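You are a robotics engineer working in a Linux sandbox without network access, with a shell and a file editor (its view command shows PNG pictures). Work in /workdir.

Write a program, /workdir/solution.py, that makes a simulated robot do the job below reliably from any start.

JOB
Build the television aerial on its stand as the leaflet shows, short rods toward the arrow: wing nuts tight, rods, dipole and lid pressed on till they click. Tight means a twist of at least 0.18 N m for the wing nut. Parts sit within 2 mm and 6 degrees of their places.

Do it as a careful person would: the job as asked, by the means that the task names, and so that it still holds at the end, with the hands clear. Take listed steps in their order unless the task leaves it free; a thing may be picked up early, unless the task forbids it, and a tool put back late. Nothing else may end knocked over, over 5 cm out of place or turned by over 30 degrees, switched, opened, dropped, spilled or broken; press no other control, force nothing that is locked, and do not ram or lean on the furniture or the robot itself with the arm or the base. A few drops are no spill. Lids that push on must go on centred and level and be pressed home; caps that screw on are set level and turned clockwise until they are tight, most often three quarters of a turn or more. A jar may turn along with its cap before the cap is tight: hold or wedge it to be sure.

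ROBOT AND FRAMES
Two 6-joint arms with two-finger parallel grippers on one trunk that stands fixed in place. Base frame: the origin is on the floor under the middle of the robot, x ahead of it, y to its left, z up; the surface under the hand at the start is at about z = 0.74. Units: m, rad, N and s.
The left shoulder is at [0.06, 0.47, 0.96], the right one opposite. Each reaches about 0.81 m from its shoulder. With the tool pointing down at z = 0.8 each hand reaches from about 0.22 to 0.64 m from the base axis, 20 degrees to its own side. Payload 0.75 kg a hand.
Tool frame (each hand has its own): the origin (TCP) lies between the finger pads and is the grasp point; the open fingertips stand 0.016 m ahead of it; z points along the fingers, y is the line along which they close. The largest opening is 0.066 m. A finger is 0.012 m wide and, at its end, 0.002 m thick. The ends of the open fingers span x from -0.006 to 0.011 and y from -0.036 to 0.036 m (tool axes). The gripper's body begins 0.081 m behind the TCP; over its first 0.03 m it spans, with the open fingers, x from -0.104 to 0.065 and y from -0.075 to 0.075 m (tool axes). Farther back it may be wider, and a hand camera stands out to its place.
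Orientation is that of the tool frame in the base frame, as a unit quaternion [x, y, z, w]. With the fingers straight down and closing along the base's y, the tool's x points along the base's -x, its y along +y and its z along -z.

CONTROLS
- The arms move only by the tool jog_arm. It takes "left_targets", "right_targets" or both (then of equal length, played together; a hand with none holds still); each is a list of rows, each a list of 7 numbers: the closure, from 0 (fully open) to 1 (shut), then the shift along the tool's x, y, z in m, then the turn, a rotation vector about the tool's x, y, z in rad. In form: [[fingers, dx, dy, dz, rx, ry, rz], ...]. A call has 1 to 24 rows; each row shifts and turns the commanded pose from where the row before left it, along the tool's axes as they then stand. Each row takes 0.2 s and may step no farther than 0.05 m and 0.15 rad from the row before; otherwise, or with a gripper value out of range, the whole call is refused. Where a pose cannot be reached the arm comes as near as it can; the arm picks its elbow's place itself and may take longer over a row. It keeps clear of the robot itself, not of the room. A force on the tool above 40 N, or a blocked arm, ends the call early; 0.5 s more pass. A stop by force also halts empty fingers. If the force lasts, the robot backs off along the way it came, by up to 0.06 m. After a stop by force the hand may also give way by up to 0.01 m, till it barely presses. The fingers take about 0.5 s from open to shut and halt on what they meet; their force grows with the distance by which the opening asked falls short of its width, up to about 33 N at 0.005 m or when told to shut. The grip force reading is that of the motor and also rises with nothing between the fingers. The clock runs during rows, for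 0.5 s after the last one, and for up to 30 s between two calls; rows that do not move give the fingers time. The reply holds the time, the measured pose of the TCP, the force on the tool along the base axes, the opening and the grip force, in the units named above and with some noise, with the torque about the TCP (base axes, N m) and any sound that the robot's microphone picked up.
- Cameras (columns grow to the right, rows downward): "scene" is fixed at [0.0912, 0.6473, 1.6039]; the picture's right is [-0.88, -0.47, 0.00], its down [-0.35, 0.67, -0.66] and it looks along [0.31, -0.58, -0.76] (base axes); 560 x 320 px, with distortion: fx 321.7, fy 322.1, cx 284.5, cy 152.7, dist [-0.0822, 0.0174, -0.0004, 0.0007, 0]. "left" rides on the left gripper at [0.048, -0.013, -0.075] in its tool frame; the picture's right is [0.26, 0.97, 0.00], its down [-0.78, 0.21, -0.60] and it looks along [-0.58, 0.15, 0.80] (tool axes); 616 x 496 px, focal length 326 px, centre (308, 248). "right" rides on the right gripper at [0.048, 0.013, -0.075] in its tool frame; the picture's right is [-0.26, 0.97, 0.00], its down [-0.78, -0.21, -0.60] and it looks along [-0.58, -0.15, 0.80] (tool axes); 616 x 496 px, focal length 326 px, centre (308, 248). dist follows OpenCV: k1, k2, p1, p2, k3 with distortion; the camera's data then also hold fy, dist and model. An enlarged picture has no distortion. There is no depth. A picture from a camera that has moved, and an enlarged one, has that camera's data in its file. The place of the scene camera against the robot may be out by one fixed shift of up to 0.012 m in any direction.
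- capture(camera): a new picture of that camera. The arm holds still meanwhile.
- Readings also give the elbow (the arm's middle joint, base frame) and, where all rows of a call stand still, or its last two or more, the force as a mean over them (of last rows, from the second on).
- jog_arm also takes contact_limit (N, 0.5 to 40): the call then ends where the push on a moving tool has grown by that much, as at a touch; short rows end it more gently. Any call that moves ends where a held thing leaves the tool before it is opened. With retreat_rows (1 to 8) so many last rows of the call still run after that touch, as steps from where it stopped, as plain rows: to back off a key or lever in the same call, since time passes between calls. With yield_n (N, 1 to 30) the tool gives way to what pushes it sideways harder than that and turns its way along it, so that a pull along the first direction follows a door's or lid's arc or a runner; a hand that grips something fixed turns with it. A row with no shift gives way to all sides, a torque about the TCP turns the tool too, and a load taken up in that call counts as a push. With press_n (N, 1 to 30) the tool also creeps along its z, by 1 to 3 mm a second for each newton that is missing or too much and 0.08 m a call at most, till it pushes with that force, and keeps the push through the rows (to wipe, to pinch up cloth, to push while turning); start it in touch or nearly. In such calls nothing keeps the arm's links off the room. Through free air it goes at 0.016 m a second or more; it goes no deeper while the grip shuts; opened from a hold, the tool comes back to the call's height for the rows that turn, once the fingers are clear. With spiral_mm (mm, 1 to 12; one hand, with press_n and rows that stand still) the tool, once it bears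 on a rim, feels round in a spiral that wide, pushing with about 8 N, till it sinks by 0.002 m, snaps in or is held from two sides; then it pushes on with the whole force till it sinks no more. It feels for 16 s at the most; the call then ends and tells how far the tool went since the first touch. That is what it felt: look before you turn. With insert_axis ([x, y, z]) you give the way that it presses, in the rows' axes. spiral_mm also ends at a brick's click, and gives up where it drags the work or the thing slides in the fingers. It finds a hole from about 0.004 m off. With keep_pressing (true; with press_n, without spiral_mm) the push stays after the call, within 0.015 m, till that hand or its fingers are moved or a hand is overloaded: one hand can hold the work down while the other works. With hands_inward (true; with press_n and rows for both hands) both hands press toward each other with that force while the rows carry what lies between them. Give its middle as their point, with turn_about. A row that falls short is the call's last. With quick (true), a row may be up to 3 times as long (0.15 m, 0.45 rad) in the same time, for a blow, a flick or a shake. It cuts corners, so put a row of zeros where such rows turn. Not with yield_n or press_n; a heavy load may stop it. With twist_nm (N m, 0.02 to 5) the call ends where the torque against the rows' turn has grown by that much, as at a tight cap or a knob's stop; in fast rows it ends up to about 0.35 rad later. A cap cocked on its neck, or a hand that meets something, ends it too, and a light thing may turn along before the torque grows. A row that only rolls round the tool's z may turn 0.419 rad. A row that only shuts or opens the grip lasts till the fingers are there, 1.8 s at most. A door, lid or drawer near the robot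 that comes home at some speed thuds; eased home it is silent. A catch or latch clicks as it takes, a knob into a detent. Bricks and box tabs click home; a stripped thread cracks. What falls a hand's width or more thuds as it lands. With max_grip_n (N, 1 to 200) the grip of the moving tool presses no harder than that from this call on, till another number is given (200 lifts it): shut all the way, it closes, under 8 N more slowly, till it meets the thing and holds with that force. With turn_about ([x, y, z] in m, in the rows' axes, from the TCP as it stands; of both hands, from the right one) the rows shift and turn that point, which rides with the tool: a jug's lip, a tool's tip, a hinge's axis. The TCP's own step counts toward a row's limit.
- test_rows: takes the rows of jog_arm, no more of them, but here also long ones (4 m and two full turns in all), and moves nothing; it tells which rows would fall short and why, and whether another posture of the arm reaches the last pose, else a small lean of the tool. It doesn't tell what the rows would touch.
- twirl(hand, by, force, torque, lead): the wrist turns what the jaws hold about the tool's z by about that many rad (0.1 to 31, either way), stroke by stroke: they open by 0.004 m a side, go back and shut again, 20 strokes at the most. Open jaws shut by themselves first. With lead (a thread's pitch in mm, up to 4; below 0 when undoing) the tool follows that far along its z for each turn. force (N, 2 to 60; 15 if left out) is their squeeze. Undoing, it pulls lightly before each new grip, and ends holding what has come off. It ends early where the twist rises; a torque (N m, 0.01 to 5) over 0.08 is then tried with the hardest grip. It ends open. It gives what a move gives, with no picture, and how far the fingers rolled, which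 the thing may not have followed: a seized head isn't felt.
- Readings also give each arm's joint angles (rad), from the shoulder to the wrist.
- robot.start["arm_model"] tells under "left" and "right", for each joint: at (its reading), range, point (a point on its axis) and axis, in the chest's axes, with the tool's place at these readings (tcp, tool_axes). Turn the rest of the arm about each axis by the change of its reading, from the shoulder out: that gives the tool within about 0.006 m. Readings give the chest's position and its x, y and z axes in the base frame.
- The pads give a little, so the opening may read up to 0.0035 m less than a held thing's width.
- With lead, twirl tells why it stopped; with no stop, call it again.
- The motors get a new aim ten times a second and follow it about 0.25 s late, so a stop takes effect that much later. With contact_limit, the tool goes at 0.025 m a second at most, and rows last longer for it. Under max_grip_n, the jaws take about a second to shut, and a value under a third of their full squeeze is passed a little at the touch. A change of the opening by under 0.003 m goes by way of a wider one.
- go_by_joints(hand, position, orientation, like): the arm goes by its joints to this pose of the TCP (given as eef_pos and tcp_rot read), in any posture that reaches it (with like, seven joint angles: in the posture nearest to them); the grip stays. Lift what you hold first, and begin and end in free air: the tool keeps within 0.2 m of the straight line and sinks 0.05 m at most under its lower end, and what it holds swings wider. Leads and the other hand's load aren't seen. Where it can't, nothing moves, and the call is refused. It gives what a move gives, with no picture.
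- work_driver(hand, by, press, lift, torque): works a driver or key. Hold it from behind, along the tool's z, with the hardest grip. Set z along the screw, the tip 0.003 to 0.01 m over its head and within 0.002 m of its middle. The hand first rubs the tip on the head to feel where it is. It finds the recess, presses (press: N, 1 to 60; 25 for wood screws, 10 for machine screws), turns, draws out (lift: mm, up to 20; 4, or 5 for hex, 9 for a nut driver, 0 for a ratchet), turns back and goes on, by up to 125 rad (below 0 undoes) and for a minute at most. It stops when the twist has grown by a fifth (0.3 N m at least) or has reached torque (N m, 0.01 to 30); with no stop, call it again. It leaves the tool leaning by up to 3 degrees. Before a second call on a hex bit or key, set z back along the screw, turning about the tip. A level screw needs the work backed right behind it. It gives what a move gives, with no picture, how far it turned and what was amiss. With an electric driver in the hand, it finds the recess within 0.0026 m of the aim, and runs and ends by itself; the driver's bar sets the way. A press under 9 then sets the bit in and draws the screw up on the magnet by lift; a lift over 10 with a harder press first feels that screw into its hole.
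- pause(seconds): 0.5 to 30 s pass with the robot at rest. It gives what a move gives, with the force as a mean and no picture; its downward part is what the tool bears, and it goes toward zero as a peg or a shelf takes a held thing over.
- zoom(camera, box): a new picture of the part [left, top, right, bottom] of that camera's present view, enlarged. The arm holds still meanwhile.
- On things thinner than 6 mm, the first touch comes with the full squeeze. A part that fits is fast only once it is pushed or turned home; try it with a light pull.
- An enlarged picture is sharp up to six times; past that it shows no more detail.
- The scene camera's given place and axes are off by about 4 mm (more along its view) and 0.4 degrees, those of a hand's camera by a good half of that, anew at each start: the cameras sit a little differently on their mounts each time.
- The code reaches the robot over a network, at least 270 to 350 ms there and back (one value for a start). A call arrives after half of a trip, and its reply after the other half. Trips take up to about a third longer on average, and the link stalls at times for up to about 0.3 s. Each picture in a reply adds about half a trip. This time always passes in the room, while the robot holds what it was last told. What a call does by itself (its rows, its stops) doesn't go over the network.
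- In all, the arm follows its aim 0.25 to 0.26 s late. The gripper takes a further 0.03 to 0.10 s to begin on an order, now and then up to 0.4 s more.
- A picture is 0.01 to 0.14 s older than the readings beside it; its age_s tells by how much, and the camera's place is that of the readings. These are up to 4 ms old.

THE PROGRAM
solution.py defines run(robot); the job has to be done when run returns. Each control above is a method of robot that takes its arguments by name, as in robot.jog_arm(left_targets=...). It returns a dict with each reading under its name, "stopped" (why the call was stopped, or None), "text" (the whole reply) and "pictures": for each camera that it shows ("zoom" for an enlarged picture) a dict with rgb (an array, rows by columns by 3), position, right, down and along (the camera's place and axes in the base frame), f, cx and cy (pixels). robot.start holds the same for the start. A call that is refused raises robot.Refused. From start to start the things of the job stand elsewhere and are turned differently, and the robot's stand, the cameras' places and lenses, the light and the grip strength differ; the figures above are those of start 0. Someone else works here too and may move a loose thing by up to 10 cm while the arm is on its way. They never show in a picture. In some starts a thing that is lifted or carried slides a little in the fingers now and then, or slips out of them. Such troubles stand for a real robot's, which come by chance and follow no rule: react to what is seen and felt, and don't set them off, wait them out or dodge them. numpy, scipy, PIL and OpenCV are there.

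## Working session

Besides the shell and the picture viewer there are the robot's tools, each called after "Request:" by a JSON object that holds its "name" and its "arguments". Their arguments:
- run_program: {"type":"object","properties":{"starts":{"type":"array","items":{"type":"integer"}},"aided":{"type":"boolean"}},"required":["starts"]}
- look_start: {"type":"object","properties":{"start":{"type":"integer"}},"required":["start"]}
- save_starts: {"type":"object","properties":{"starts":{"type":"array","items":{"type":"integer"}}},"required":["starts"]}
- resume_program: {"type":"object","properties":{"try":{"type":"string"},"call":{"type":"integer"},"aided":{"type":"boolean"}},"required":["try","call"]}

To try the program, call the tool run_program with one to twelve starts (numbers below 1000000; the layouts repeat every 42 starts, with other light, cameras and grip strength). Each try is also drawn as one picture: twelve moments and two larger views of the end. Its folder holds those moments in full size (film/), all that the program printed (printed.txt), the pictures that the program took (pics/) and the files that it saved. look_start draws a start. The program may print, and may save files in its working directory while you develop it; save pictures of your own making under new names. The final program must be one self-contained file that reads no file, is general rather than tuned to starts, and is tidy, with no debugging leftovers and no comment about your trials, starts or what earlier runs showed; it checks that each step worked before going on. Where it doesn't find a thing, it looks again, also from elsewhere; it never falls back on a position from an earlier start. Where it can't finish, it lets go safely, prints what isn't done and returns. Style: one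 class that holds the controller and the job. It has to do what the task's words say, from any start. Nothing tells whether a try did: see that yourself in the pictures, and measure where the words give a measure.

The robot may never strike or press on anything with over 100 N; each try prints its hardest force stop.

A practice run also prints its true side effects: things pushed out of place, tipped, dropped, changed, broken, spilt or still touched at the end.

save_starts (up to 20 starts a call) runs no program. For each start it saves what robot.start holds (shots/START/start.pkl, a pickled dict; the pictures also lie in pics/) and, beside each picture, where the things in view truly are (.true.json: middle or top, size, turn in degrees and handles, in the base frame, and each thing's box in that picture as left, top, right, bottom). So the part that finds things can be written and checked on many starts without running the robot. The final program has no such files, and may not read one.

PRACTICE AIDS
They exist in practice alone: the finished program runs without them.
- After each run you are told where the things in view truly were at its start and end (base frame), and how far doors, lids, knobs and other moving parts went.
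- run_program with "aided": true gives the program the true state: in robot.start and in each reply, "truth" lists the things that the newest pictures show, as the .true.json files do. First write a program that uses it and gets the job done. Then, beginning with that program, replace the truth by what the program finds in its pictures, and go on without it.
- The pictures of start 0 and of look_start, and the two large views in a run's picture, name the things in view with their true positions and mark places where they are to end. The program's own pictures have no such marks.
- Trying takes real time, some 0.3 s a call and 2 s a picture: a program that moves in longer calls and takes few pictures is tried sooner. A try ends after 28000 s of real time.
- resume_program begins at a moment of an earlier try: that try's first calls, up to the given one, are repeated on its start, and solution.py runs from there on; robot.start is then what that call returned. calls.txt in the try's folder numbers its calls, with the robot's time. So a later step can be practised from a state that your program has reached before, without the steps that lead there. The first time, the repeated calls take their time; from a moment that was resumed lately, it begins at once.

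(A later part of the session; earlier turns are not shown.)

```bash
cd /workdir; wc -l src/*.py; cat src/mk.sh; cat src/i_job.py
```

```text
   217 src/a_base.py
   104 src/b_prim.py
    88 src/c_parts.py
   213 src/d_vision.py
   315 src/e_plan.py
   171 src/e_spot.py
   362 src/f_core.py
   124 src/g_plan.py
   112 src/h_move.py
   216 src/h_seek.py
   449 src/i_job.py
  2355 src/lib.py
    16 src/sheet.py
    53 src/t1.py
    11 src/t10.py
    14 src/t11.py
    17 src/t12.py
    29 src/t13.py
    26 src/t14.py
    27 src/t15.py
    12 src/t2.py
    27 src/t3.py
    12 src/t4.py
    13 src/t5.py
    46 src/t6.py
    46 src/t7.py
    31 src/t8.py
    17 src/t9.py
    69 src/tcommon.py
    77 src/z_dev.py
  5269 total
#!/bin/bash
cd /workdir/src; cat a_base.py b_prim.py c_parts.py d_vision.py $(ls e_*.py 2>/dev/null) f_core.py $(ls g_*.py h_*.py i_*.py 2>/dev/null) z_dev.py > lib.py; cat lib.py $1 > ../solution.py

    # ---- taking and setting down
    def look(self, hand, names, **slacks):
        """Takes a picture and fits the named parts in it. Returns those that were found."""
        view = self.picture(hand)
        if set(names) & {'stand', *self.mounted}:
            self.locate_work(view)
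        return [name for name in names if self.locate(view, name, slacks.get(name))]

    def neighbours(self, point, reach, without=()):
        """The parts within reach of a point, the nearest first."""
        gaps = {name: distance(SHAPES[kind], move(inv(T), point[None]), reach) for name, (kind, T) in self.layout().items() if name not in without}
        return sorted((name for name in gaps if gaps[name] < reach), key=gaps.get)

    def widest(self, T, least, points):
        """The widest opening of the fingers that leaves them room at T."""
        return next((width for width in (OPENING, 0.05, 0.036) if width > least and hand_room(T, width, points) > 0.006), least)

    def holds(self, hand):
        return self.width(hand) > 0.004

    def take(self, name, way):
        """Picks a part up, unless it turns out to lie otherwise than was thought."""
        hand, planned = way.hand, self.pose(name)
        self.park(OTHER[hand])
        goal = lambda back=0.0: backed(self.pose(name) @ way.G, back)
        self.travel(hand, self.joints_for(hand, goal(0.048)), self.widest(goal(0.048), way.opening, self.obstacles(self.layout())))
        self.loosen(name, spread(1, 1, 0.5, 1, 1, 2))
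        others = self.neighbours(planned[:3, 3], 0.07, [name])[:3]
        if name not in self.look(hand, [name] + others, **{name: spread(8, 8, 4, 8, 8, 8)}):
            return self.forget(name)
        self.ground(name)
        change = offset(planned, self.pose(name))
        log('take', name, hand, 'change', mm(change), 'opening', round(way.opening, 3), 'lean', round(lean(goal()) / DEG))  # dev
        if (norm(change[3:]) > 15 * DEG or self.joints_for(hand, goal(), -0.02) is None
                or fingertips_low(goal(), way.opening) < max(lowest(SHAPES[self.nodes[name].kind], self.pose(name)), TABLE) - 0.0015
                or hand_room(goal(), way.opening, self.obstacles(self.layout(), name)) < -0.0005):
            return
        self.glide(hand, goal(0.018), closure=1 - way.opening / OPENING)
        self.loosen(name, spread(0.5, 0.5, 0.2, 0.5, 0.5, 1))
        if not self.look(hand, [name], **{name: spread(4, 4, 2, 4, 4, 4)}):
            self.forget(name)
            raise RuntimeError(f'the {name} is not to be seen from close by')
        self.glide(hand, goal(0.008))
        self.settle(hand, goal(0.008), 0.0015)
        self.glide(hand, goal())
        log('   grasp error', mm(offset(goal(), self.pose(hand))))  # dev
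        self.set_fingers(hand, 0)
        state(self, hand, 'gripped')  # dev
        self.attach(name, hand)
        self.loosen(name, spread(0.8, 0.8, 0.8, 3, 3, 3))
        self.squeeze(hand, name, way)
        self.grip[hand] = way.grip
        if not -0.005 < self.width(hand) - way.grip.width < 0.0025:
            self.let_go(hand, way.opening)
            self.forget(name)
            way.grip.cost += 1
            raise RuntimeError(f'the fingers have missed the {name}')
        self.glide(hand, lifted(self.pose(hand), 0.008))
        self.check_hold(hand)

    def squeeze(self, hand, name, way):
        """Takes in that the jaws have turned and centred the part."""
        node = self.nodes[name]
        line = node.T[:3, :3] @ way.grip.G[:3, 1]
        node.T = turned(node.T, np.cross(line, [0, 1, 0]), PAD)
        node.T[1, 3] -= move(node.T @ way.grip.G, PAD)[1]

    def let_go(self, hand, width, parent=None, pressing=False):
        """Opens the fingers that far and draws them back. What must not be pulled at is let go while the hand still presses."""
        name = self.load(hand)
        if not pressing:
            self.relax(hand)
        self.attach(name, parent)
        self.loosen(name, spread(1, 1, 1.5, 2, 2, 2))
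        self.set_fingers(hand, min(width, OPENING))
        if pressing:
            self.relax(hand)
        self.glide(hand, backed(self.pose(hand), 0.04))

    def check_hold(self, hand):
        if not self.holds(hand):
            raise RuntimeError(f'the {self.load(hand)} has slipped out')

    def sight(self, hand, others, slack):
        """Takes a picture of the held part and of the parts it goes on. True if it shows the first of those."""
        view, name = self.picture(hand), self.load(hand)
        if name and not (self.locate(view, name, slack) or self.locate(view, name, spread(10, 10, 10, 12, 25, 12))):
            raise RuntimeError(f'the {name} is not to be seen in the fingers')
        if others:
            self.locate_work(view)
        return view if [other for other in others if self.locate(view, other)][:1] == others[:1] else None

    def foresight(self, view, T, others):
        """How far the place below the fingers would be left in doubt by a view like this one with the tool at T."""
        hand, layout, below = view.hand, self.layout(), shift(*move(T, PAD)[:2], self.pose(others[0])[2, 3])
        eye, H = inv(T @ self.nodes[hand + ' camera'].T), np.diag(1 / spread(3, 3, 3, 1, 1, 1) ** 2)
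        places = {name: eye @ (T @ self.nodes[name].T if name == self.load(hand) else U) for name, (_, U) in layout.items()}
        for name in others:
            shape, C = SHAPES[layout[name][0]], places[name]
            bodies = view.fingers + [(SHAPES[layout[other][0]], U) for other, U in places.items() if other != name]
            s = samples(view, shape, C, overlapping(view, shape, C, bodies), 110)
            if len(s.p) >= 10:
                J = image_edges(view, C, s)[2] @ adjoint(inv(below) @ layout[name][1])
                H += J.T @ (J * (0.2 * s.w)[:, None])
        return math.sqrt(np.diag(np.linalg.inv(H))[:2].max())

    def vantages(self, hand, T, others):
        """Poses of the tool near T from which to look past the held part at those below, the best first."""
        if not others:
            return [T]
        if self.load(hand) == 'boom':
            return [T @ shift(y=y) for y in (0.03, -0.03, 0) if self.joints_for(hand, T @ shift(y=y), 0.02) is not None]
        view, points, options = self.view_of(hand, self.robot.start['pictures'][hand]), self.surroundings(hand), []
        for x, y, z in itertools.product((0, 0.03, -0.03), (0, 0.03, -0.03), (0, 0.025)):
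            U = shift(*rz(heading(T @ frame(DOWN))) @ [x, y, z]) @ T
            q = self.joints_for(hand, U, 0.02)
            column = [q] + [self.joints_for(hand, lifted(U, height)) for height in (0.03, 0.06)]
            if q is not None and (not (x or y or z) or all(self.clearance(hand, c, points) > 0.008 for c in column if c is not None)):
                options.append((self.foresight(view, U, others) + 0.006 * norm([x, y, z]), U))
        log('   vantages', [(round(c * 1e3, 2), (1e3 * (U - T)[:3, 3]).round().tolist()) for c, U in sorted(options, key=lambda o: o[0])[:4]], 'plain', round(options[0][0] * 1e3, 2))  # dev
        return [U for _, U in sorted(options, key=lambda option: option[0])[:3]]

    def hover(self, hand, goal, heights, others):
        """Brings a held part over its goal, looking on the way down, and from the side if it hides what lies below."""
        name, heights, seen = self.load(hand), [h for h in heights if self.joints_for(hand, goal(h), 0.02) is not None], False
        if not heights:
            raise RuntimeError(f'the place for the {name} is out of reach')
        for T in self.vantages(hand, goal(heights[0]), others):
            self.travel(hand, self.joints_for(hand, T))
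            self.check_hold(hand)
            seen = self.sight(hand, others, spread(6, 6, 6, 8, 8, 8)) or seen
            log('   doubt', others and mm(self.doubt(name, others[0])))  # dev
            if not others or (seen and name != 'boom' and self.doubt(name, others[0])[:2].max() < 0.0008):
                break
        if not seen:
            self.shifted = True
            raise RuntimeError(f'the {others[0]} is not where it was')
        if norm((goal(heights[0]) - self.pose(hand))[:3, 3]) > 0.012:
            self.travel(hand, self.joints_for(hand, goal(heights[0])))
        for height in heights[1:]:
            self.glide(hand, goal(height))
            self.check_hold(hand)
            self.sight(hand, others, spread(3, 3, 3, 5, 5, 5))

    def set_down(self, hand):
        """Sets the held part down on its stage, or on the best free place."""
        name, stage = self.load(hand), self.stage
        kind, now = self.nodes[name].kind, self.obstacles(self.layout(), name)
        self.stage, self.mountable = None, False
        if stage is None:
            step = next(step for step in self.steps[len(self.mounted):] if step.kind == kind)
            seatings = self.seatings(step, self.pose(step.on), now) if step is self.steps[len(self.mounted)] else []
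            stage = self.staging(kind, hand, inv(self.nodes[name].T), self.grip[hand].width, now, now, seatings)
        if stage is None:
            raise RuntimeError(f'there is no free place for the {name}')
        def goal(height):
            return lifted(stage.T, height) @ inv(self.nodes[name].T)
        self.hover(hand, goal, (0.015,), [])
        self.glide(hand, goal(0.004))
        self.glide(hand, goal(-0.002), 0.003)
        self.let_go(hand, self.grip[hand].width + 0.008)
        self.transfers += 1
        if tilt(inv(stage.T) @ stage.lands) > 0.05 or tilt(stage.lands) > 0.1:
            self.forget(name)
        else:
            self.nodes[name].T = frame(rz(heading(self.pose(name))), (*self.pose(name)[:2, 3], stage.lands[2, 3]))

    # ---- screwing
    def stroke(self, hand, middle, end, width, **options):
        """Sets the fingers and then rolls them about their middle to that angle. Returns why that was stopped, if it was.

        Only open fingers are brought back on their line: what holds others off it would fling them the other way."""
        start = offset(middle, self.pose(hand))[5]
        path = self.through(hand, [rolled(middle, a) for a in np.linspace(start, end, int(abs(end - start) / 0.4) + 2)], np.inf)
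        aims = [self.aim[hand]] + self.aims_along(hand, path[1:], None if self.width(hand) > CLEAR - 0.005 else path[0])
        return self.jog(hand, aims, 1 - width / OPENING, quick=True, **options)

    def twist(self, hand):
        """The torque with which the wrist turns clockwise."""
        return -float(self.pose(hand)[:3, 2] @ self.reply[hand + '_ft_torque'])

    def find_nut(self, view, name, step):
        """Looks for a nut on its stud. Returns how far it is above its seat, or None."""
        seat, fits, doubt = lifted(step.seats[0], -step.thread), [], spread(0.8, 0.8, 2.5, 1, 1, 12)
        for height, yaw in itertools.product((0.001, 0.0045), np.arange(6) * np.pi / 6):
            T = seat @ frame(rz(yaw), (0, 0, height))
            self.add(name, step.on, T, doubt)
            fits.append((self.match(view, name, tries=0), T))
        found, T = max(fits, key=lambda item: item[0].score if item[0] else 0)
        self.add(name, step.on, T, doubt)
        return offset(seat, self.nodes[name].T)[2] if found and self.locate(view, name, tries=0) else None

    def spin(self, hand, name, middle):
        """Turns a nut by its wings, half a turn a stroke. True if it has become tight."""
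        angle = lambda: offset(middle, self.pose(hand))[5]
        astray = lambda: norm(offset(rolled(middle, angle()), self.pose(hand))[:2])
        self.stroke(hand, middle, wrap(heading(inv(middle) @ self.pose(name) @ frame(DOWN)), np.pi), CLEAR)
        for k in range(22):
            if angle() > STROKE / 2 - 0.3:
                self.stroke(hand, middle, angle() - STROKE, CLEAR)
                state(self, hand, f'   back off {mm(offset(rolled(middle, angle()), self.pose(hand)))}')  # dev
            stopped = self.stroke(hand, middle, STROKE / 2, DRIVE, twist_nm=0.25)
            state(self, hand, f'stroke {k} twist {self.twist(hand):.2f} off {mm(offset(rolled(middle, angle()), self.pose(hand)))}')  # dev
            while stopped and 'torque' in stopped and angle() < STROKE / 2 + 0.1 and astray() < 0.006:
                self.stroke(hand, middle, angle() + 0.11, CLENCH)
                state(self, hand, f'tighten twist {self.twist(hand):.2f} at {angle():.2f} off {mm(offset(rolled(middle, angle()), self.pose(hand)))}')  # dev
                if self.twist(hand) > 0.4:
                    return True
            if astray() > 0.007:
                break
        return False

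    def screw(self, name, step):
        """Screws a nut that sits on its stud down till it is tight. False if it has come off."""
        seat, tight, misses = lambda: (self.pose(step.on) @ lifted(step.seats[0], -step.thread))[:3, 3], False, 0
        others = self.fixture(step, seat())
        way = min(filter(None, (turning_way(hand, seat(), self.obstacles(self.layout(), name)) for hand in HANDS)), key=lambda way: way.cost)
        hand, planned = way.hand, seat()
        log('SCREW', name, hand, 'cost', round(way.cost, 1), 'room', round(way.room * 1e3, 1), 'lean', round(lean(way.T) / DEG))  # dev
        middle = lambda: shift(*(seat() - planned)) @ way.T
        goal = lambda back=0.0: backed(rolled(middle(), 0), back)
        self.park(OTHER[hand])
        for _ in range(7):
            self.travel(hand, self.joints_for(hand, backed(rolled(middle(), (0, 1.3, -1.3)[misses]), 0.03)), CLEAR)
            self.loosen('stand', 3 * SLIDING)
            view = self.sight(hand, others, None)
            if view is None:
                self.shifted = True
                raise RuntimeError(f'the {step.on} is not where it was')
            height = self.find_nut(view, name, step)
            log('NUT', name, height and round(height * 1e3, 1), tight); show_truth(self, hand, 'nut', 'stand')  # dev
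            misses = misses + 1 if height is None else 0
            if misses > 2 and not tight:
                self.forget(name)
            if misses > 2 or (tight and not misses and height < 0.0035):
                return tight
            if misses:
                continue
            self.glide(hand, goal(0.012))
            self.look(hand, others + [name])
            self.glide(hand, goal(0.003))
            self.settle(hand, goal(0.003), 0.001)
            self.glide(hand, goal())
            tight = self.spin(hand, name, middle())
            self.relax(hand)
            self.set_fingers(hand, CLEAR)
            self.glide(hand, backed(self.pose(hand), 0.03))
        raise RuntimeError(f'the {name} does not get tight')

    # ---- mounting
    def fixture(self, step, point):
        """The parts by which the place of a step is told."""
        near = [name for name in self.neighbours(point, 0.05) if name in self.mounted or name == 'stand']
        return [step.on] + [name for name in near if name != step.on][:3]

    def lower(self, hand, goal, height, first):
        """Lowers a held part step by step until it bears on something, or is below its seat.

        Near a touch the shoulder does it: whether that sticks or slips, the part stays on its line."""
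        stalls = 0
        while stalls < 3 and height() > -0.005:
            before = height()
            if 0.005 < before < first - 0.006:
                self.glide(hand, goal(max(before - 0.009, 0.002)))
            else:
                self.ease(hand, goal(min(before - 0.003, max(first - 0.002, before - 0.005))), [1, 3, 4, 5])
            state(self, hand, f'lower {mm(offset(goal(0) @ self.nodes[self.load(hand)].T, self.pose(self.load(hand))))}')  # dev
            stalls = stalls + 1 if before - height() < 0.001 else 0
            if self.bearing(hand) > 7 or self.clicked:
                return

    def press(self, hand):
        """Presses down harder and harder until there has been a click, and the part is home."""
        for _ in range(9):
            if self.bearing(hand) > (12 if self.clicked else 25):
                return
            self.push(hand, 4)
            state(self, hand, 'push')  # dev

    def insert(self, hand, step, seat, others):
        """Brings a part that hovers over its seat down on it. Where it is blocked, it tries the places round about.

        A nut drops so little that it is first set beside the hole, to feel how high the stud is."""
        name, tip = self.load(hand), self.tip(hand)
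        height = lambda: offset(self.pose(step.on) @ seat, self.pose(name))[2]
        level = lambda: move(forward(hand, self.q[hand]), tip)[2]
        beside = [0.005 * (inv(self.pose(step.on) @ seat) @ self.pose(hand))[:2, 1]] if step.thread else []
        rim, self.clicked = None, False
        for k, aside in enumerate(beside + list(PECKS if step.kind not in STRADDLING else PECKS_ALONG)):
            goal = lambda z: self.pose(step.on) @ seat @ shift(*aside, z) @ inv(self.nodes[name].T)
            self.settle(hand, goal(step.first + 0.005), 0.001 if beside and not k else 0.0005)
            self.lower(hand, goal, height, step.first)
            if step.clicks and (k or self.clicked or height() < step.first - 0.003):
                self.press(hand)
            log('PECK', name, aside * 1e3, mm(offset(self.pose(step.on) @ seat, self.pose(name))), self.clicked, rim and round((rim - level()) * 1e3, 1)); show_truth(self, hand, step.kind, above=0.8)  # dev
            rim = rim or level()
            if self.clicked if step.clicks else rim - level() > 0.0022 if step.thread else height() < min(step.first / 2, 0.0055):
                return
            if abs(height() - step.first) < 0.005 and not step.clicks:
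                D = self.relative(name, step.on)[0]
                self.tie(name, step.on, lifted(D, step.first - height()), spread(1e3, 1e3, 0.5 if step.thread else 1.5, 1e3, 1e3, 1e3))
            self.relax(hand)
            self.glide(hand, lifted(self.pose(hand), step.first + 0.008 - min(height(), step.first)))
            self.check_hold(hand)
            self.glide(hand, self.pose(step.on) @ seat @ shift(z=step.first + 0.006) @ inv(self.nodes[name].T))
            self.loosen('stand', SLIDING / 2)
            self.loosen(name, spread(0.3, 0.3, 0.3, 1, 1, 0.5))
            self.sight(hand, others, spread(3, 3, 3, 5, 5, 5))
        raise RuntimeError(f'the {name} does not go on')

    def mount(self, hand, step):
        """Puts the held part on its seat and lets go of it."""
        name, width = self.load(hand), self.grip[hand].width
        others, points = self.fixture(step, (self.pose(step.on) @ step.seats[0])[:3, 3]), self.obstacles(self.layout(), name)
        cost, seat = seat_option(hand, inv(self.nodes[name].T), width, step, self.pose(step.on), points)
        log('mount', name, hand, 'cost', round(cost, 1), others)  # dev
        if cost == np.inf:
            cost, seat = seat_option(hand, self.grip[hand].G, width, step, self.pose(step.on), points)
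        def goal(height):
            return lifted(self.pose(step.on) @ seat, height) @ inv(self.nodes[name].T)
        self.loosen('stand', SLIDING)
        self.hover(hand, goal, step.first + np.array([0.025, 0.007]), others)
        log('   doubt', mm(self.doubt(name, step.on)), 'lean', round(lean(self.pose(hand)) / DEG), 'room', hand_room(goal(0), width, self.obstacles(self.layout(), name)), 'in hand', mm(offset(inv(self.grip[hand].G), self.nodes[name].T)))  # dev
        self.checkpoint('hover ' + name)  # dev
        self.mountable = False
        if self.joints_for(hand, goal(0), -0.02) is None or hand_room(goal(0), width, self.obstacles(self.layout(), name)) < -0.004:
            raise RuntimeError(f'the {name} sits badly in the fingers')
        self.insert(hand, step, seat, others)
        self.placed = Rec(name=name, hand=hand, seat=seat)
        rooms = {gap: hand_room(self.pose(hand), width + gap, self.obstacles(self.layout(), name)) for gap in (0.018, 0.013, 0.008)}
        self.let_go(hand, width + next(gap for gap in rooms if rooms[gap] > min(rooms[0.008] - 0.0005, 0.003)), step.on, step.clicks)
        self.checkpoint('set ' + name)  # dev

    def seated(self, placed, step):
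        """Looks whether a part that was let go sits on its seat."""
        hand, name = placed.hand, placed.name
        others = self.fixture(step, (self.pose(step.on) @ placed.seat)[:3, 3])
        self.set_fingers(hand, self.widest(self.pose(hand), self.grip[hand].width + 0.008, self.obstacles(self.layout())))
        self.add(name, step.on, placed.seat, spread(1, 1, 2, 2, 2, 2))
        self.loosen('stand', 2 * SLIDING)
        found = self.look(hand, others + [name], **{name: spread(4, 4, 6, 6, 6, 6)})
        off = offset(placed.seat, self.nodes[name].T)
        log('PLACED', name, name in found, mm(off), self.clicked); show_truth(self, hand, step.kind, above=0.8)  # dev
        if name not in found and not self.clicked:
            self.forget(name)
        return self.clicked if step.clicks else name in found and norm(off[:2]) < 0.003 and off[2] < 0.005 and norm(off[3:]) < 6 * DEG

    def secure(self, step):
        """Finishes the step whose part was let go on its seat, or notes that the part has come off."""
        placed = self.placed
        done = self.screw(placed.name, step) if step.thread else self.seated(placed, step)
        self.placed = None
        if not done:
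            self.attach(placed.name, None)
            raise RuntimeError(f'the {placed.name} has not stayed on its seat')
        if not step.thread:
            self.tie(placed.name, step.on, placed.seat, spread(0.4, 0.4, 0.4, 0.7, 0.7, 0.7))
        self.mounted.append(placed.name)
        self.checkpoint('done ' + placed.name)  # dev

    # ---- the job
    def fetch(self, step):
        """Takes up a part for a step, or one that has to be moved first."""
        name, way = self.best_way(step)
        if way is None:
            self.forget(name)
            raise RuntimeError(f'there is no way to take the {name}')
        log('WAY', name, way.hand, round(way.cost, 1), 'staged' if way.stage else 'direct', way.skew)  # dev
        for other in self.layout() if way.stage is None else ():
            aside = other not in self.mounted + ['stand', name] and self.cleared.count(other) < 3 and self.clearing(other, name)
            if aside:
                name, way = other, aside
                self.cleared.append(other)
                log('CLEARING', name, way.hand, way.skew)  # dev
                break
        self.stage, self.mountable = way.stage, way.stage is None
        self.take(name, way)

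    def advance(self, step):
        """Takes the next action toward a step."""
        hand = next(filter(self.load, HANDS), None)
        if hand and not self.holds(hand):
            self.forget(self.load(hand))
        elif self.shifted:
            self.find_stand()
        elif hand and self.mountable:
            self.mount(hand, step)
        elif hand:
            self.set_down(hand)
        elif self.placed:
            self.secure(step)
        elif self.lost_at is not None or not self.loose(step.kind):
            self.seek(step.kind)
        else:
            self.fetch(step)

    def withdraw(self):
        """Takes each hand straight up from whatever it may touch."""
        for hand in HANDS:
            if self.clearance(hand, self.q[hand], self.surroundings(hand)) < 0.01:
                self.relax(hand)
                for goal in (lifted(self.pose(hand), 0.025), backed(self.pose(hand), 0.025)):
                    if self.joints_for(hand, goal) is not None:
                        self.glide(hand, goal)
                        break

    def attempt(self, action, *arguments):
        """Does an action; after a setback the hands draw back. True if it went well."""
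        try:
            action(*arguments)
            return True
        except Exception as setback:
            log('SETBACK', repr(setback), '' if type(setback) is RuntimeError else traceback.format_exc())  # dev
            if action != self.withdraw:
                self.attempt(self.withdraw)
            return False

    def complete(self, step):
        """Keeps at a step until it is done, or has gone wrong too often."""
        count, setbacks, self.transfers = len(self.mounted), 0, 0
        for _ in range(60):
            setbacks += not self.attempt(self.advance, step)
            if len(self.mounted) > count or setbacks > 3:
                break
        return len(self.mounted) > count

    def prepare(self):
        """Finds the parts. Of the two nuts on the clamp, the one that is nearer to the robot's middle comes first."""
        self.seek()
        if not self.loose('stand'):
            raise RuntimeError('the stand is not to be found')
        boom = self.pose('stand') @ self.steps[0].seats[0]
        self.steps[2:4] = sorted(self.steps[2:4], key=lambda step: abs((boom @ step.seats[0])[1, 3]))

    def retire(self, hand):
        """Sets down what the hand still holds and takes it clear of the work."""
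        if self.load(hand) and self.holds(hand):
            self.set_down(hand)
        self.park(hand)

    def build(self):
        """Does the steps in their order, and tells what is left undone."""
        if any(self.attempt(self.prepare) for _ in range(3)):
            all(map(self.complete, self.steps))
        for hand in HANDS:
            any(self.attempt(self.retire, hand) for _ in range(3))
        left = [step.kind for step in self.steps[len(self.mounted):]]
        print('not done: ' + ', '.join(left) if left else 'the aerial is built')
```

```bash
cd /workdir; cat src/f_core.py
```

```text
# ---------------------------------------------------------------- the controller and the job
JOINT_ERRORS = np.array([[0.014, 0.016, 0.02, 0.028, 0.034, 0.034], [0, 0.0015, 0.003, 0.02, 0.02, 0], [0.003] * 6, [0.003] * 6])
WOBBLE = spread(0.8, 0.8, 0.8, 0.18, 0.18, 0.12)
FIT_NOISE = spread(0.12, 0.12, 0.12, 0.1, 0.1, 0.1)
MAT_NOISE = spread(3, 5, 4, 0.5, 0.5, 0.4)
SAG = np.array([0, 0.025, 0.004, 0, 0.002, 0])
PLAY = np.array([0.0024, 0.019, 0.006, 0.0015, 0.003, 0.0024])
STIFFNESS = np.array([300.0, 530, 300, 100, 130, 30])
SLIDING = spread(1, 1, 0.1, 0.03, 0.03, 0.3)
DETOURS = np.random.default_rng(0).uniform((-0.06, -0.06, 0), (0.06, 0.06, 0.03), (60, 2, 3))
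PECKS = np.array([(0, 0), (0, 0), (0, -1), (0, 1), (-1, 0), (1, 0), (-1, -1), (1, 1), (1, -1), (-1, 1)]) * 1.2 * MM
PECKS_ALONG = np.array([(0, 0), (0, 0), (-1, 0), (1, 0), (0, -1), (0, 1), (-2, 0), (2, 0)]) * 1.2 * MM


class AerialBuilder:
    def __init__(self, robot):
        self.robot, self.reply = robot, robot.start
        self.q = {hand: read_joints(robot.start, hand) for hand in HANDS}
        self.aim = {hand: self.q[hand].copy() for hand in HANDS}
        self.play = {hand: np.zeros(6) for hand in HANDS}
        self.lead = dict.fromkeys(HANDS, (-SAG, np.zeros(6)))
        self.closure, self.grip = dict.fromkeys(HANDS, 0.0), dict.fromkeys(HANDS)
        self.lens = {hand: inv(read_pose(robot.start, hand)) @ camera_pose(robot.start['pictures'][hand]) for hand in HANDS}
        self.nodes, self.P = {}, np.zeros((0, 0))
        self.steps, self.mounted, self.cleared, self.refuted, self.suspects = list(LEAFLET), [], [], [], []
        self.transfers = self.latched = 0
        self.stage = self.placed = self.lost_at = None
        self.mountable = self.shifted = self.clicked = False
        self.add('mat', None, shift(0.48, 0, MAT), spread(50, 80, 0.3, 0.03, 0.03, 0.5))
        for hand in HANDS:
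            self.add(hand + ' base', None, frame(None, SHOULDER[hand]), spread(3, 3, 3, 0.35, 0.35, 0.2))
            self.add(hand + ' arm', hand + ' base', None, JOINT_ERRORS.ravel() + 1e-9, hand=hand, errors=np.zeros((4, 6)))
            self.add(hand + ' wrist', hand + ' arm', np.eye(4), spread(1.2, 1.2, 1.2, 0.3, 0.3, 0.5))
            self.add(hand, hand + ' wrist', np.eye(4), WOBBLE)
            self.add(hand + ' camera', hand, self.lens[hand], spread(1.7, 1.7, 3.2, 0.25, 0.25, 0.25))
            self.find_fingers(hand, make_view(robot.start['pictures'][hand]))

    # ---- the filter: a tree of frames with one covariance
    def add(self, name, parent, T, deviations, **more):
        """Enters a frame, or starts it anew, at T in its parent."""
        size, count = len(self.P), len(deviations)
        at = self.nodes[name].at if name in self.nodes else slice(size, size + count)
        if at.stop > size:
            self.P = np.pad(self.P, (0, count))
        self.P[at], self.P[:, at] = 0, 0
        self.P[at, at] = np.diag(np.square(deviations))
        kept = vars(self.nodes[name]) if name in self.nodes else {'kind': None}
        self.nodes[name] = Rec(**{**kept, 'parent': parent, 'T': T, 'at': at, **more})

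    def joint_errors(self, hand, q):
        terms = np.array([np.ones(6), gravity_load(hand, q), np.sin(q), np.cos(q)])
        return (terms * self.nodes[hand + ' arm'].errors).sum(0), terms

    def chain(self, name):
        """A frame's pose in the base frame, and how each entry of the state nudges it."""
        if name is None:
            return np.eye(4), np.zeros((6, len(self.P)))
        node = self.nodes[name]
        T, J = self.chain(node.parent)
        step, own = node.T, np.eye(6)
        if step is None:
            errors, terms = self.joint_errors(node.hand, self.q[node.hand])
            q = self.q[node.hand] + errors
            step = shift(*-SHOULDER[node.hand]) @ forward(node.hand, q)
            own = np.tile(jacobian(node.hand, q), 4) * terms.ravel()
        J = adjoint(step) @ J
        J[:, node.at] += own
        return T @ step, J

    def pose(self, name):
        node = self.nodes[name]
        if node.T is None:
            return self.chain(name)[0]
        return node.T if node.parent is None else self.pose(node.parent) @ node.T

    def relative(self, name, base):
        (T, J), (B, K) = self.chain(name), self.chain(base)
        D = inv(B) @ T
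        return D, J - adjoint(D) @ K

    def doubt(self, name, base=None):
        J = self.relative(name, base)[1]
        return np.sqrt(np.diag(J @ self.P @ J.T))

    def update(self, J, H, pull):
        """Takes in a measurement of the nudge J, given by its information H and information vector."""
        gain = self.P @ J.T @ np.linalg.inv(np.eye(len(H)) + H @ J @ self.P @ J.T)
        change = gain @ pull
        self.P -= gain @ H @ J @ self.P
        self.P = (self.P + self.P.T) / 2
        for node in self.nodes.values():
            if node.T is None:
                node.errors = node.errors + change[node.at].reshape(4, 6)
            else:
                node.T = nudge(node.T, change[node.at])

    def absorb(self, J, cover, found, noise):
        """Takes in a fit that was made with the prior covariance cover, and may be off by some noise about its middle."""
        A = adjoint(shift(*-found.middle))
        damp = np.linalg.inv(np.eye(6) + found.H @ A @ np.diag(noise ** 2) @ A.T)
        self.update(J, damp @ found.H, damp @ (found.H + np.linalg.inv(cover)) @ found.away)

    def tie(self, name, base, T, deviations):
        """Takes in that a frame lies at T in another, within deviations along T's axes."""
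        D, J = self.relative(name, base)
        H = np.diag(1 / np.square(deviations))
        self.update(J, H, H @ offset(D, T))

    def loosen(self, name, deviations):
        at = self.nodes[name].at
        self.P[at, at] += np.diag(np.square(deviations))

    def swivel(self, hand, angle):
        """Takes in that the held part may have turned between the pads by about that angle."""
        node = self.nodes[self.load(hand)]
        way = adjoint(shift(*-PAD) @ node.T)[:, 4] * angle
        self.P[node.at, node.at] += np.outer(way, way)

    def attach(self, name, parent):
        node = self.nodes[name]
        node.T, J = self.relative(name, parent)
        node.parent = parent
        self.P[node.at] = J @ self.P
        self.P[:, node.at] = self.P @ J.T

    def note_joints(self, hand, q):
        """Follows the arm to q; what the model of its errors leaves over fades along the way."""
        node, kept = self.nodes[hand], np.exp(-norm(q - self.q[hand]) / 0.8 - 0.01)
        self.q[hand], node.T = q, nudge(np.eye(4), kept * offset(np.eye(4), node.T))
        self.P[node.at] *= kept
        self.P[:, node.at] *= kept
        self.loosen(hand, WOBBLE * np.sqrt(1 - kept ** 2))

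    def joints_for(self, hand, T, margin=0.0):
        """The joint readings at which the tool truly is at T, or None."""
        tool = self.nodes[hand + ' wrist'].T @ self.nodes[hand].T
        q = inverse(hand, shift(*SHOULDER[hand]) @ inv(self.nodes[hand + ' base'].T) @ T @ inv(tool), -0.12)
        if q is not None:
            q = q - self.joint_errors(hand, q - self.nodes[hand + ' arm'].errors[0])[0]
        return q if q is not None and within_range(q, margin) else None

    # ---- looking
    def width(self, hand):
        return float(self.reply[hand + '_gripper_width'])

    def find_fingers(self, hand, view):
        """Measures the camera's place on the hand by the edges of the fingers."""
        both = assemble([p for s in (-1, 1) for p in finger_shape(s, 500 * self.width(hand))])
        C, J = self.relative(hand, hand + ' camera')
        cover = J @ self.P @ J.T
        found = search(view, both, C, cover)
        if found and found.score > 0.2:
            self.absorb(J, cover, found, FIT_NOISE)

    def picture(self, hand):
        """A new view of the hand's camera."""
        reply = self.robot.capture(camera=hand)
        picture = reply['pictures'][hand]
        self.listen(hand, reply)
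        self.note_joints(hand, joints_at(hand, self.q[hand], camera_pose(picture) @ inv(self.lens[hand])))
        return self.view_of(hand, picture)

    def view_of(self, hand, picture):
        view, eye = make_view(picture), inv(self.nodes[hand + ' camera'].T)
        view.hand, view.camera = hand, hand + ' camera'
        view.q, view.width = self.q[hand].copy(), self.width(hand)  # dev
        view.fingers = [(FINGERS[s], eye @ shift(y=s * self.width(hand) / 2)) for s in (-1, 1)]
        return view

    def blockers(self, view, without=()):
        """The fingers and the parts that may stand in the way of a view."""
        eye = inv(self.pose(view.camera))
        return view.fingers + [(SHAPES[kind], eye @ T) for name, (kind, T) in self.layout().items() if name not in without]

    def match(self, view, name, slack=np.zeros(6), tries=4, riders=()):
        """The best fit in a view of a part, as one body with its riders; or None.

        It is sought where it is known to be, with some more slack for it or for the stand that it is mounted on."""
        (C, J), shape = self.relative(name, view.camera), SHAPES[self.nodes[name].kind]
        if riders:
            bodies = [(SHAPES[self.nodes[other].kind], inv(self.pose(view.camera)) @ self.pose(other)) for other in (name, *riders)]
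            shape = joined([(other, inv(C) @ U) for other, U in bodies[:1] + overlapping(view, shape, C, bodies[1:], 1000)])
        play = J[:, self.nodes[self.carrier(name)].at] * slack
        cover = J @ self.P @ J.T + play @ play.T + np.diag(FIT_NOISE ** 2)
        found = search(view, shape, C, cover, self.blockers(view, (name, *riders)), tries)
        self.trace_fit(view, name + '+' * bool(riders), found, found is not None and found.score >= 0.25 and found.odd < 45, slack.any(), shape)  # dev
        if found is None or found.score < 0.25 or found.odd > 45:
            return None
        found.J, found.cover = J, cover
        return found

    def carrier(self, name):
        return 'stand' if name in self.mounted else name

    def locate(self, view, name, slack=None, tries=4, riders=()):
        """Takes in the fit of a part in a view. With slack, a clearly better fit farther away wins. Returns the fit or None."""
        found = self.match(view, name, tries=tries, riders=riders)
        if slack is not None:
            other = self.match(view, name, slack, 8, riders)
            if other and other.score > (0.35 * bool(riders) if not found else (1.12 if found.odd < 12 else 1) * found.score):
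                self.loosen(self.carrier(name), slack)
                found = other
        if found:
            far = max(1.0, norm(move(found.C, found.middle)) / 0.13)
            self.absorb(found.J, found.cover, found, FIT_NOISE * (4 if riders else far))
        return found

    def locate_work(self, view, slack=5 * SLIDING):
        """Takes in the fit of the stand with all that is mounted on it, as it may have been pushed a little."""
        first, *riders = self.mounted + ['stand']
        return self.locate(view, first, slack, riders=riders)

    # ---- moving
    def jog(self, hand, aims, closure=None, **options):
        """Sets the fingers and takes the commanded joints through the given ones. Returns why that was stopped, if it was."""
        if closure is not None:
            self.closure[hand] = float(np.clip(closure, 0, 1))
        stops, last, longest = [], self.aim[hand], spread(140, 140, 140, 24, 24, 24) if options.get('quick') else spread(45, 45, 45, 8, 8, 8)
        for aim in aims:
            step = offset(forward(hand, last), forward(hand, aim)) / longest
            stops += list(np.linspace(last, aim, int(max(norm(step[:3]), norm(step[3:]))) + 2)[1:])
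            last = aim
        for k in range(0, len(stops), 24):
            rows, aim, play, T = [], self.aim[hand], self.play[hand], forward(hand, self.aim[hand])
            for q in stops[k:k + 24]:
                step = offset(T, forward(hand, q)).round(4)
                rows.append([self.closure[hand], *step.tolist()])
                T = nudge(T, step)
                q = joints_at(hand, q, T)
                aim, play = q, np.clip(play + q - aim, -PLAY, PLAY)
            self.note_reply(hand, self.robot.jog_arm(**{hand + '_targets': rows}, **options))
            self.aim[hand], self.play[hand] = aim, play
            stopped = self.check_progress(hand)
            if stopped:
                return stopped
        return None

    def note_reply(self, moved, reply):
        """Takes in the readings after a hand has moved."""
        self.reply = reply
        for hand in HANDS:
            q = read_joints(reply, hand)
            if hand == moved or norm(q - self.q[hand]) > 0.003:
                self.note_joints(hand, q)
        self.listen(moved, reply)

    def check_progress(self, hand):
        """Why a move was stopped, if it was. An arm that lags is given time to catch up."""
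        stopped, lagging = self.reply['stopped'], lambda: np.abs(self.q[hand] - self.aim[hand])[:5].max() > 0.08
        if stopped and 'now the measured one' in stopped:
            self.aim[hand], self.lead[hand] = self.q[hand].copy(), (-SAG, np.zeros(6))
        elif lagging():
            self.note_reply(hand, self.robot.pause(seconds=1))
            if lagging():
                log('   RESYNC', hand, (self.q[hand] - self.aim[hand]).round(3))  # dev
                self.aim[hand], self.lead[hand] = self.q[hand] - SAG, (-SAG, np.zeros(6))
                return stopped or 'the arm has not followed'
        return stopped

    def listen(self, hand, reply):
        """Counts the parts that click on and pop off. A lid holds faster than the dipole under it."""
        for sound in re.findall('snap|click|pop', reply['text'].partition('heard')[2].partition('\n')[0]):
            self.latched += -1 if sound == 'pop' else 1
            self.clicked = sound != 'pop' or (self.clicked and self.step().kind == 'lid')
            if sound == 'pop':
                self.suspects = self.neighbours(move(self.pose(hand), PAD), 1.0)

    def step(self):
        return self.steps[min(len(self.mounted), len(self.steps) - 1)]

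    def unlatched(self, more=0):
        """How many of the mounted parts, with so many more, lack their click."""
        return sum(step.clicks for step in self.steps[:len(self.mounted) + more]) - self.latched

    def aims_along(self, hand, path, start=None):
        """What to command so that the joints follow a path, from a start or from where they are, in spite of the play
        that friction leaves them."""
        aims, aim, play, last = [], self.aim[hand], self.play[hand], self.q[hand] if start is None else start
        for q in path:
            take_up = (np.sign(q - last) * PLAY - play) * np.minimum(np.abs(q - last) / 0.0015, 1)
            if abs(take_up[1]) > 0.012:
                aims.append(aim + 0.8 * take_up)
            aim, play, last = aim + take_up + q - last, play + take_up, q
            aims.append(aim)
        return aims

    def line(self, hand, goal, pace):
        """Joint readings along the straight line from the tool's true pose to the goal."""
        start = self.pose(hand)
        way = offset(start, goal)
        count = int(np.ceil(max(norm(way[:3]) / pace, norm(way[3:]) / 0.08, 1e-6)))
        return self.through(hand, [nudge(start, way * (k + 1) / count) for k in range(count)])

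    def through(self, hand, poses, slight=0.014):
        """Joint readings for true poses of the tool.

        The shoulder has the most friction: where it would turn only slightly, the other joints stand in for it."""
        path = [self.joints_for(hand, T, -0.04) for T in poses]
        if any(q is None for q in path):
            raise RuntimeError('the place is out of reach')
        if np.abs(np.array(path)[:, 1] - self.q[hand][1]).max() < slight:
            for q in path:
                J = np.diag([1, 1, 1, 0.01, 0.01, 0.01]) @ adjoint(shift(*PAD)) @ jacobian(hand, q)
                q += np.insert(np.linalg.lstsq(np.delete(J, 1, 1), J[:, 1], rcond=None)[0], 1, -1) * (q[1] - self.q[hand][1])
        return path

    def follow(self, hand, path, closure=None, **options):
        """Takes the joints along a path; False if the move was stopped."""
        return not self.jog(hand, self.aims_along(hand, path), closure, **options)

    def glide(self, hand, goal, pace=0.012, closure=None, **options):
        """Moves the tool straight to its goal, pace metres a row."""
        return self.follow(hand, self.line(hand, goal, pace), closure, **options)

    def set_fingers(self, hand, width):
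        self.jog(hand, [self.aim[hand]], 1 - width / OPENING)

    def ease(self, hand, goal, joints):
        """A short move by those joints alone that takes the foot of the load, or the fingertips, to where the goal has them."""
        T, q = self.pose(hand), self.q[hand].copy()
        W = np.diag([1, 1, 1 if 1 in joints else 0.01, 0.01, 0.01, 0.1]) @ adjoint(frame(T[:3, :3].T)) @ adjoint(shift(*self.tip(hand)))
        q[joints] += np.linalg.lstsq((W @ jacobian(hand, q))[:, joints], W @ offset(T, goal), rcond=None)[0]
        return self.follow(hand, [q])

    def tip(self, hand):
        return self.nodes[self.load(hand)].T[:3, 3] if self.load(hand) else PAD

    def settle(self, hand, goal, tolerance=0.0005):
        """Corrects what the last move left over sideways. The wrist does it, for it has the least friction."""
        for _ in range(4):
            self.note_lead(hand)
            error = move(goal, self.tip(hand)) - move(self.pose(hand), self.tip(hand))
            log('   settle', (error * 1e3).round(1), mm(offset(self.pose(hand), goal))[3:])  # dev
            if norm(error[:2]) < tolerance:
                return
            if norm(error[:2]) < 0.004:
                self.ease(hand, goal, [3, 4, 5])
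            else:
                self.glide(hand, lifted(goal, -max(error[2], 0)))

    def bearing(self, hand):
        """The force with which the hand presses down."""
        return self.reply[hand + '_force'][2]

    def push(self, hand, force):
        """Makes the motors press down harder by that force, so that the tool does not slide sideways."""
        aim, pressure = self.aim[hand], jacobian(hand, self.q[hand])[:3].T @ (self.pose(hand)[2, :3] * -force) / STIFFNESS
        self.jog(hand, [aim + pressure / 2, aim + pressure])

    def note_lead(self, hand):
        """Notes how far the aim of the motors lies from the joints while the hand touches nothing."""
        self.lead[hand] = self.aim[hand] - self.q[hand] - 0.7 * self.play[hand], 0.3 * self.play[hand]

    def relax(self, hand):
        """Takes the aim of the motors back to where they only carry the arm."""
        for _ in range(2):
            aim = self.q[hand] + self.lead[hand][0]
            self.jog(hand, [(self.aim[hand] + aim) / 2, aim])
            self.play[hand] = self.lead[hand][1]
            state(self, hand, '   relaxed')  # dev
            if abs(self.bearing(hand)) < 6:
                return
```

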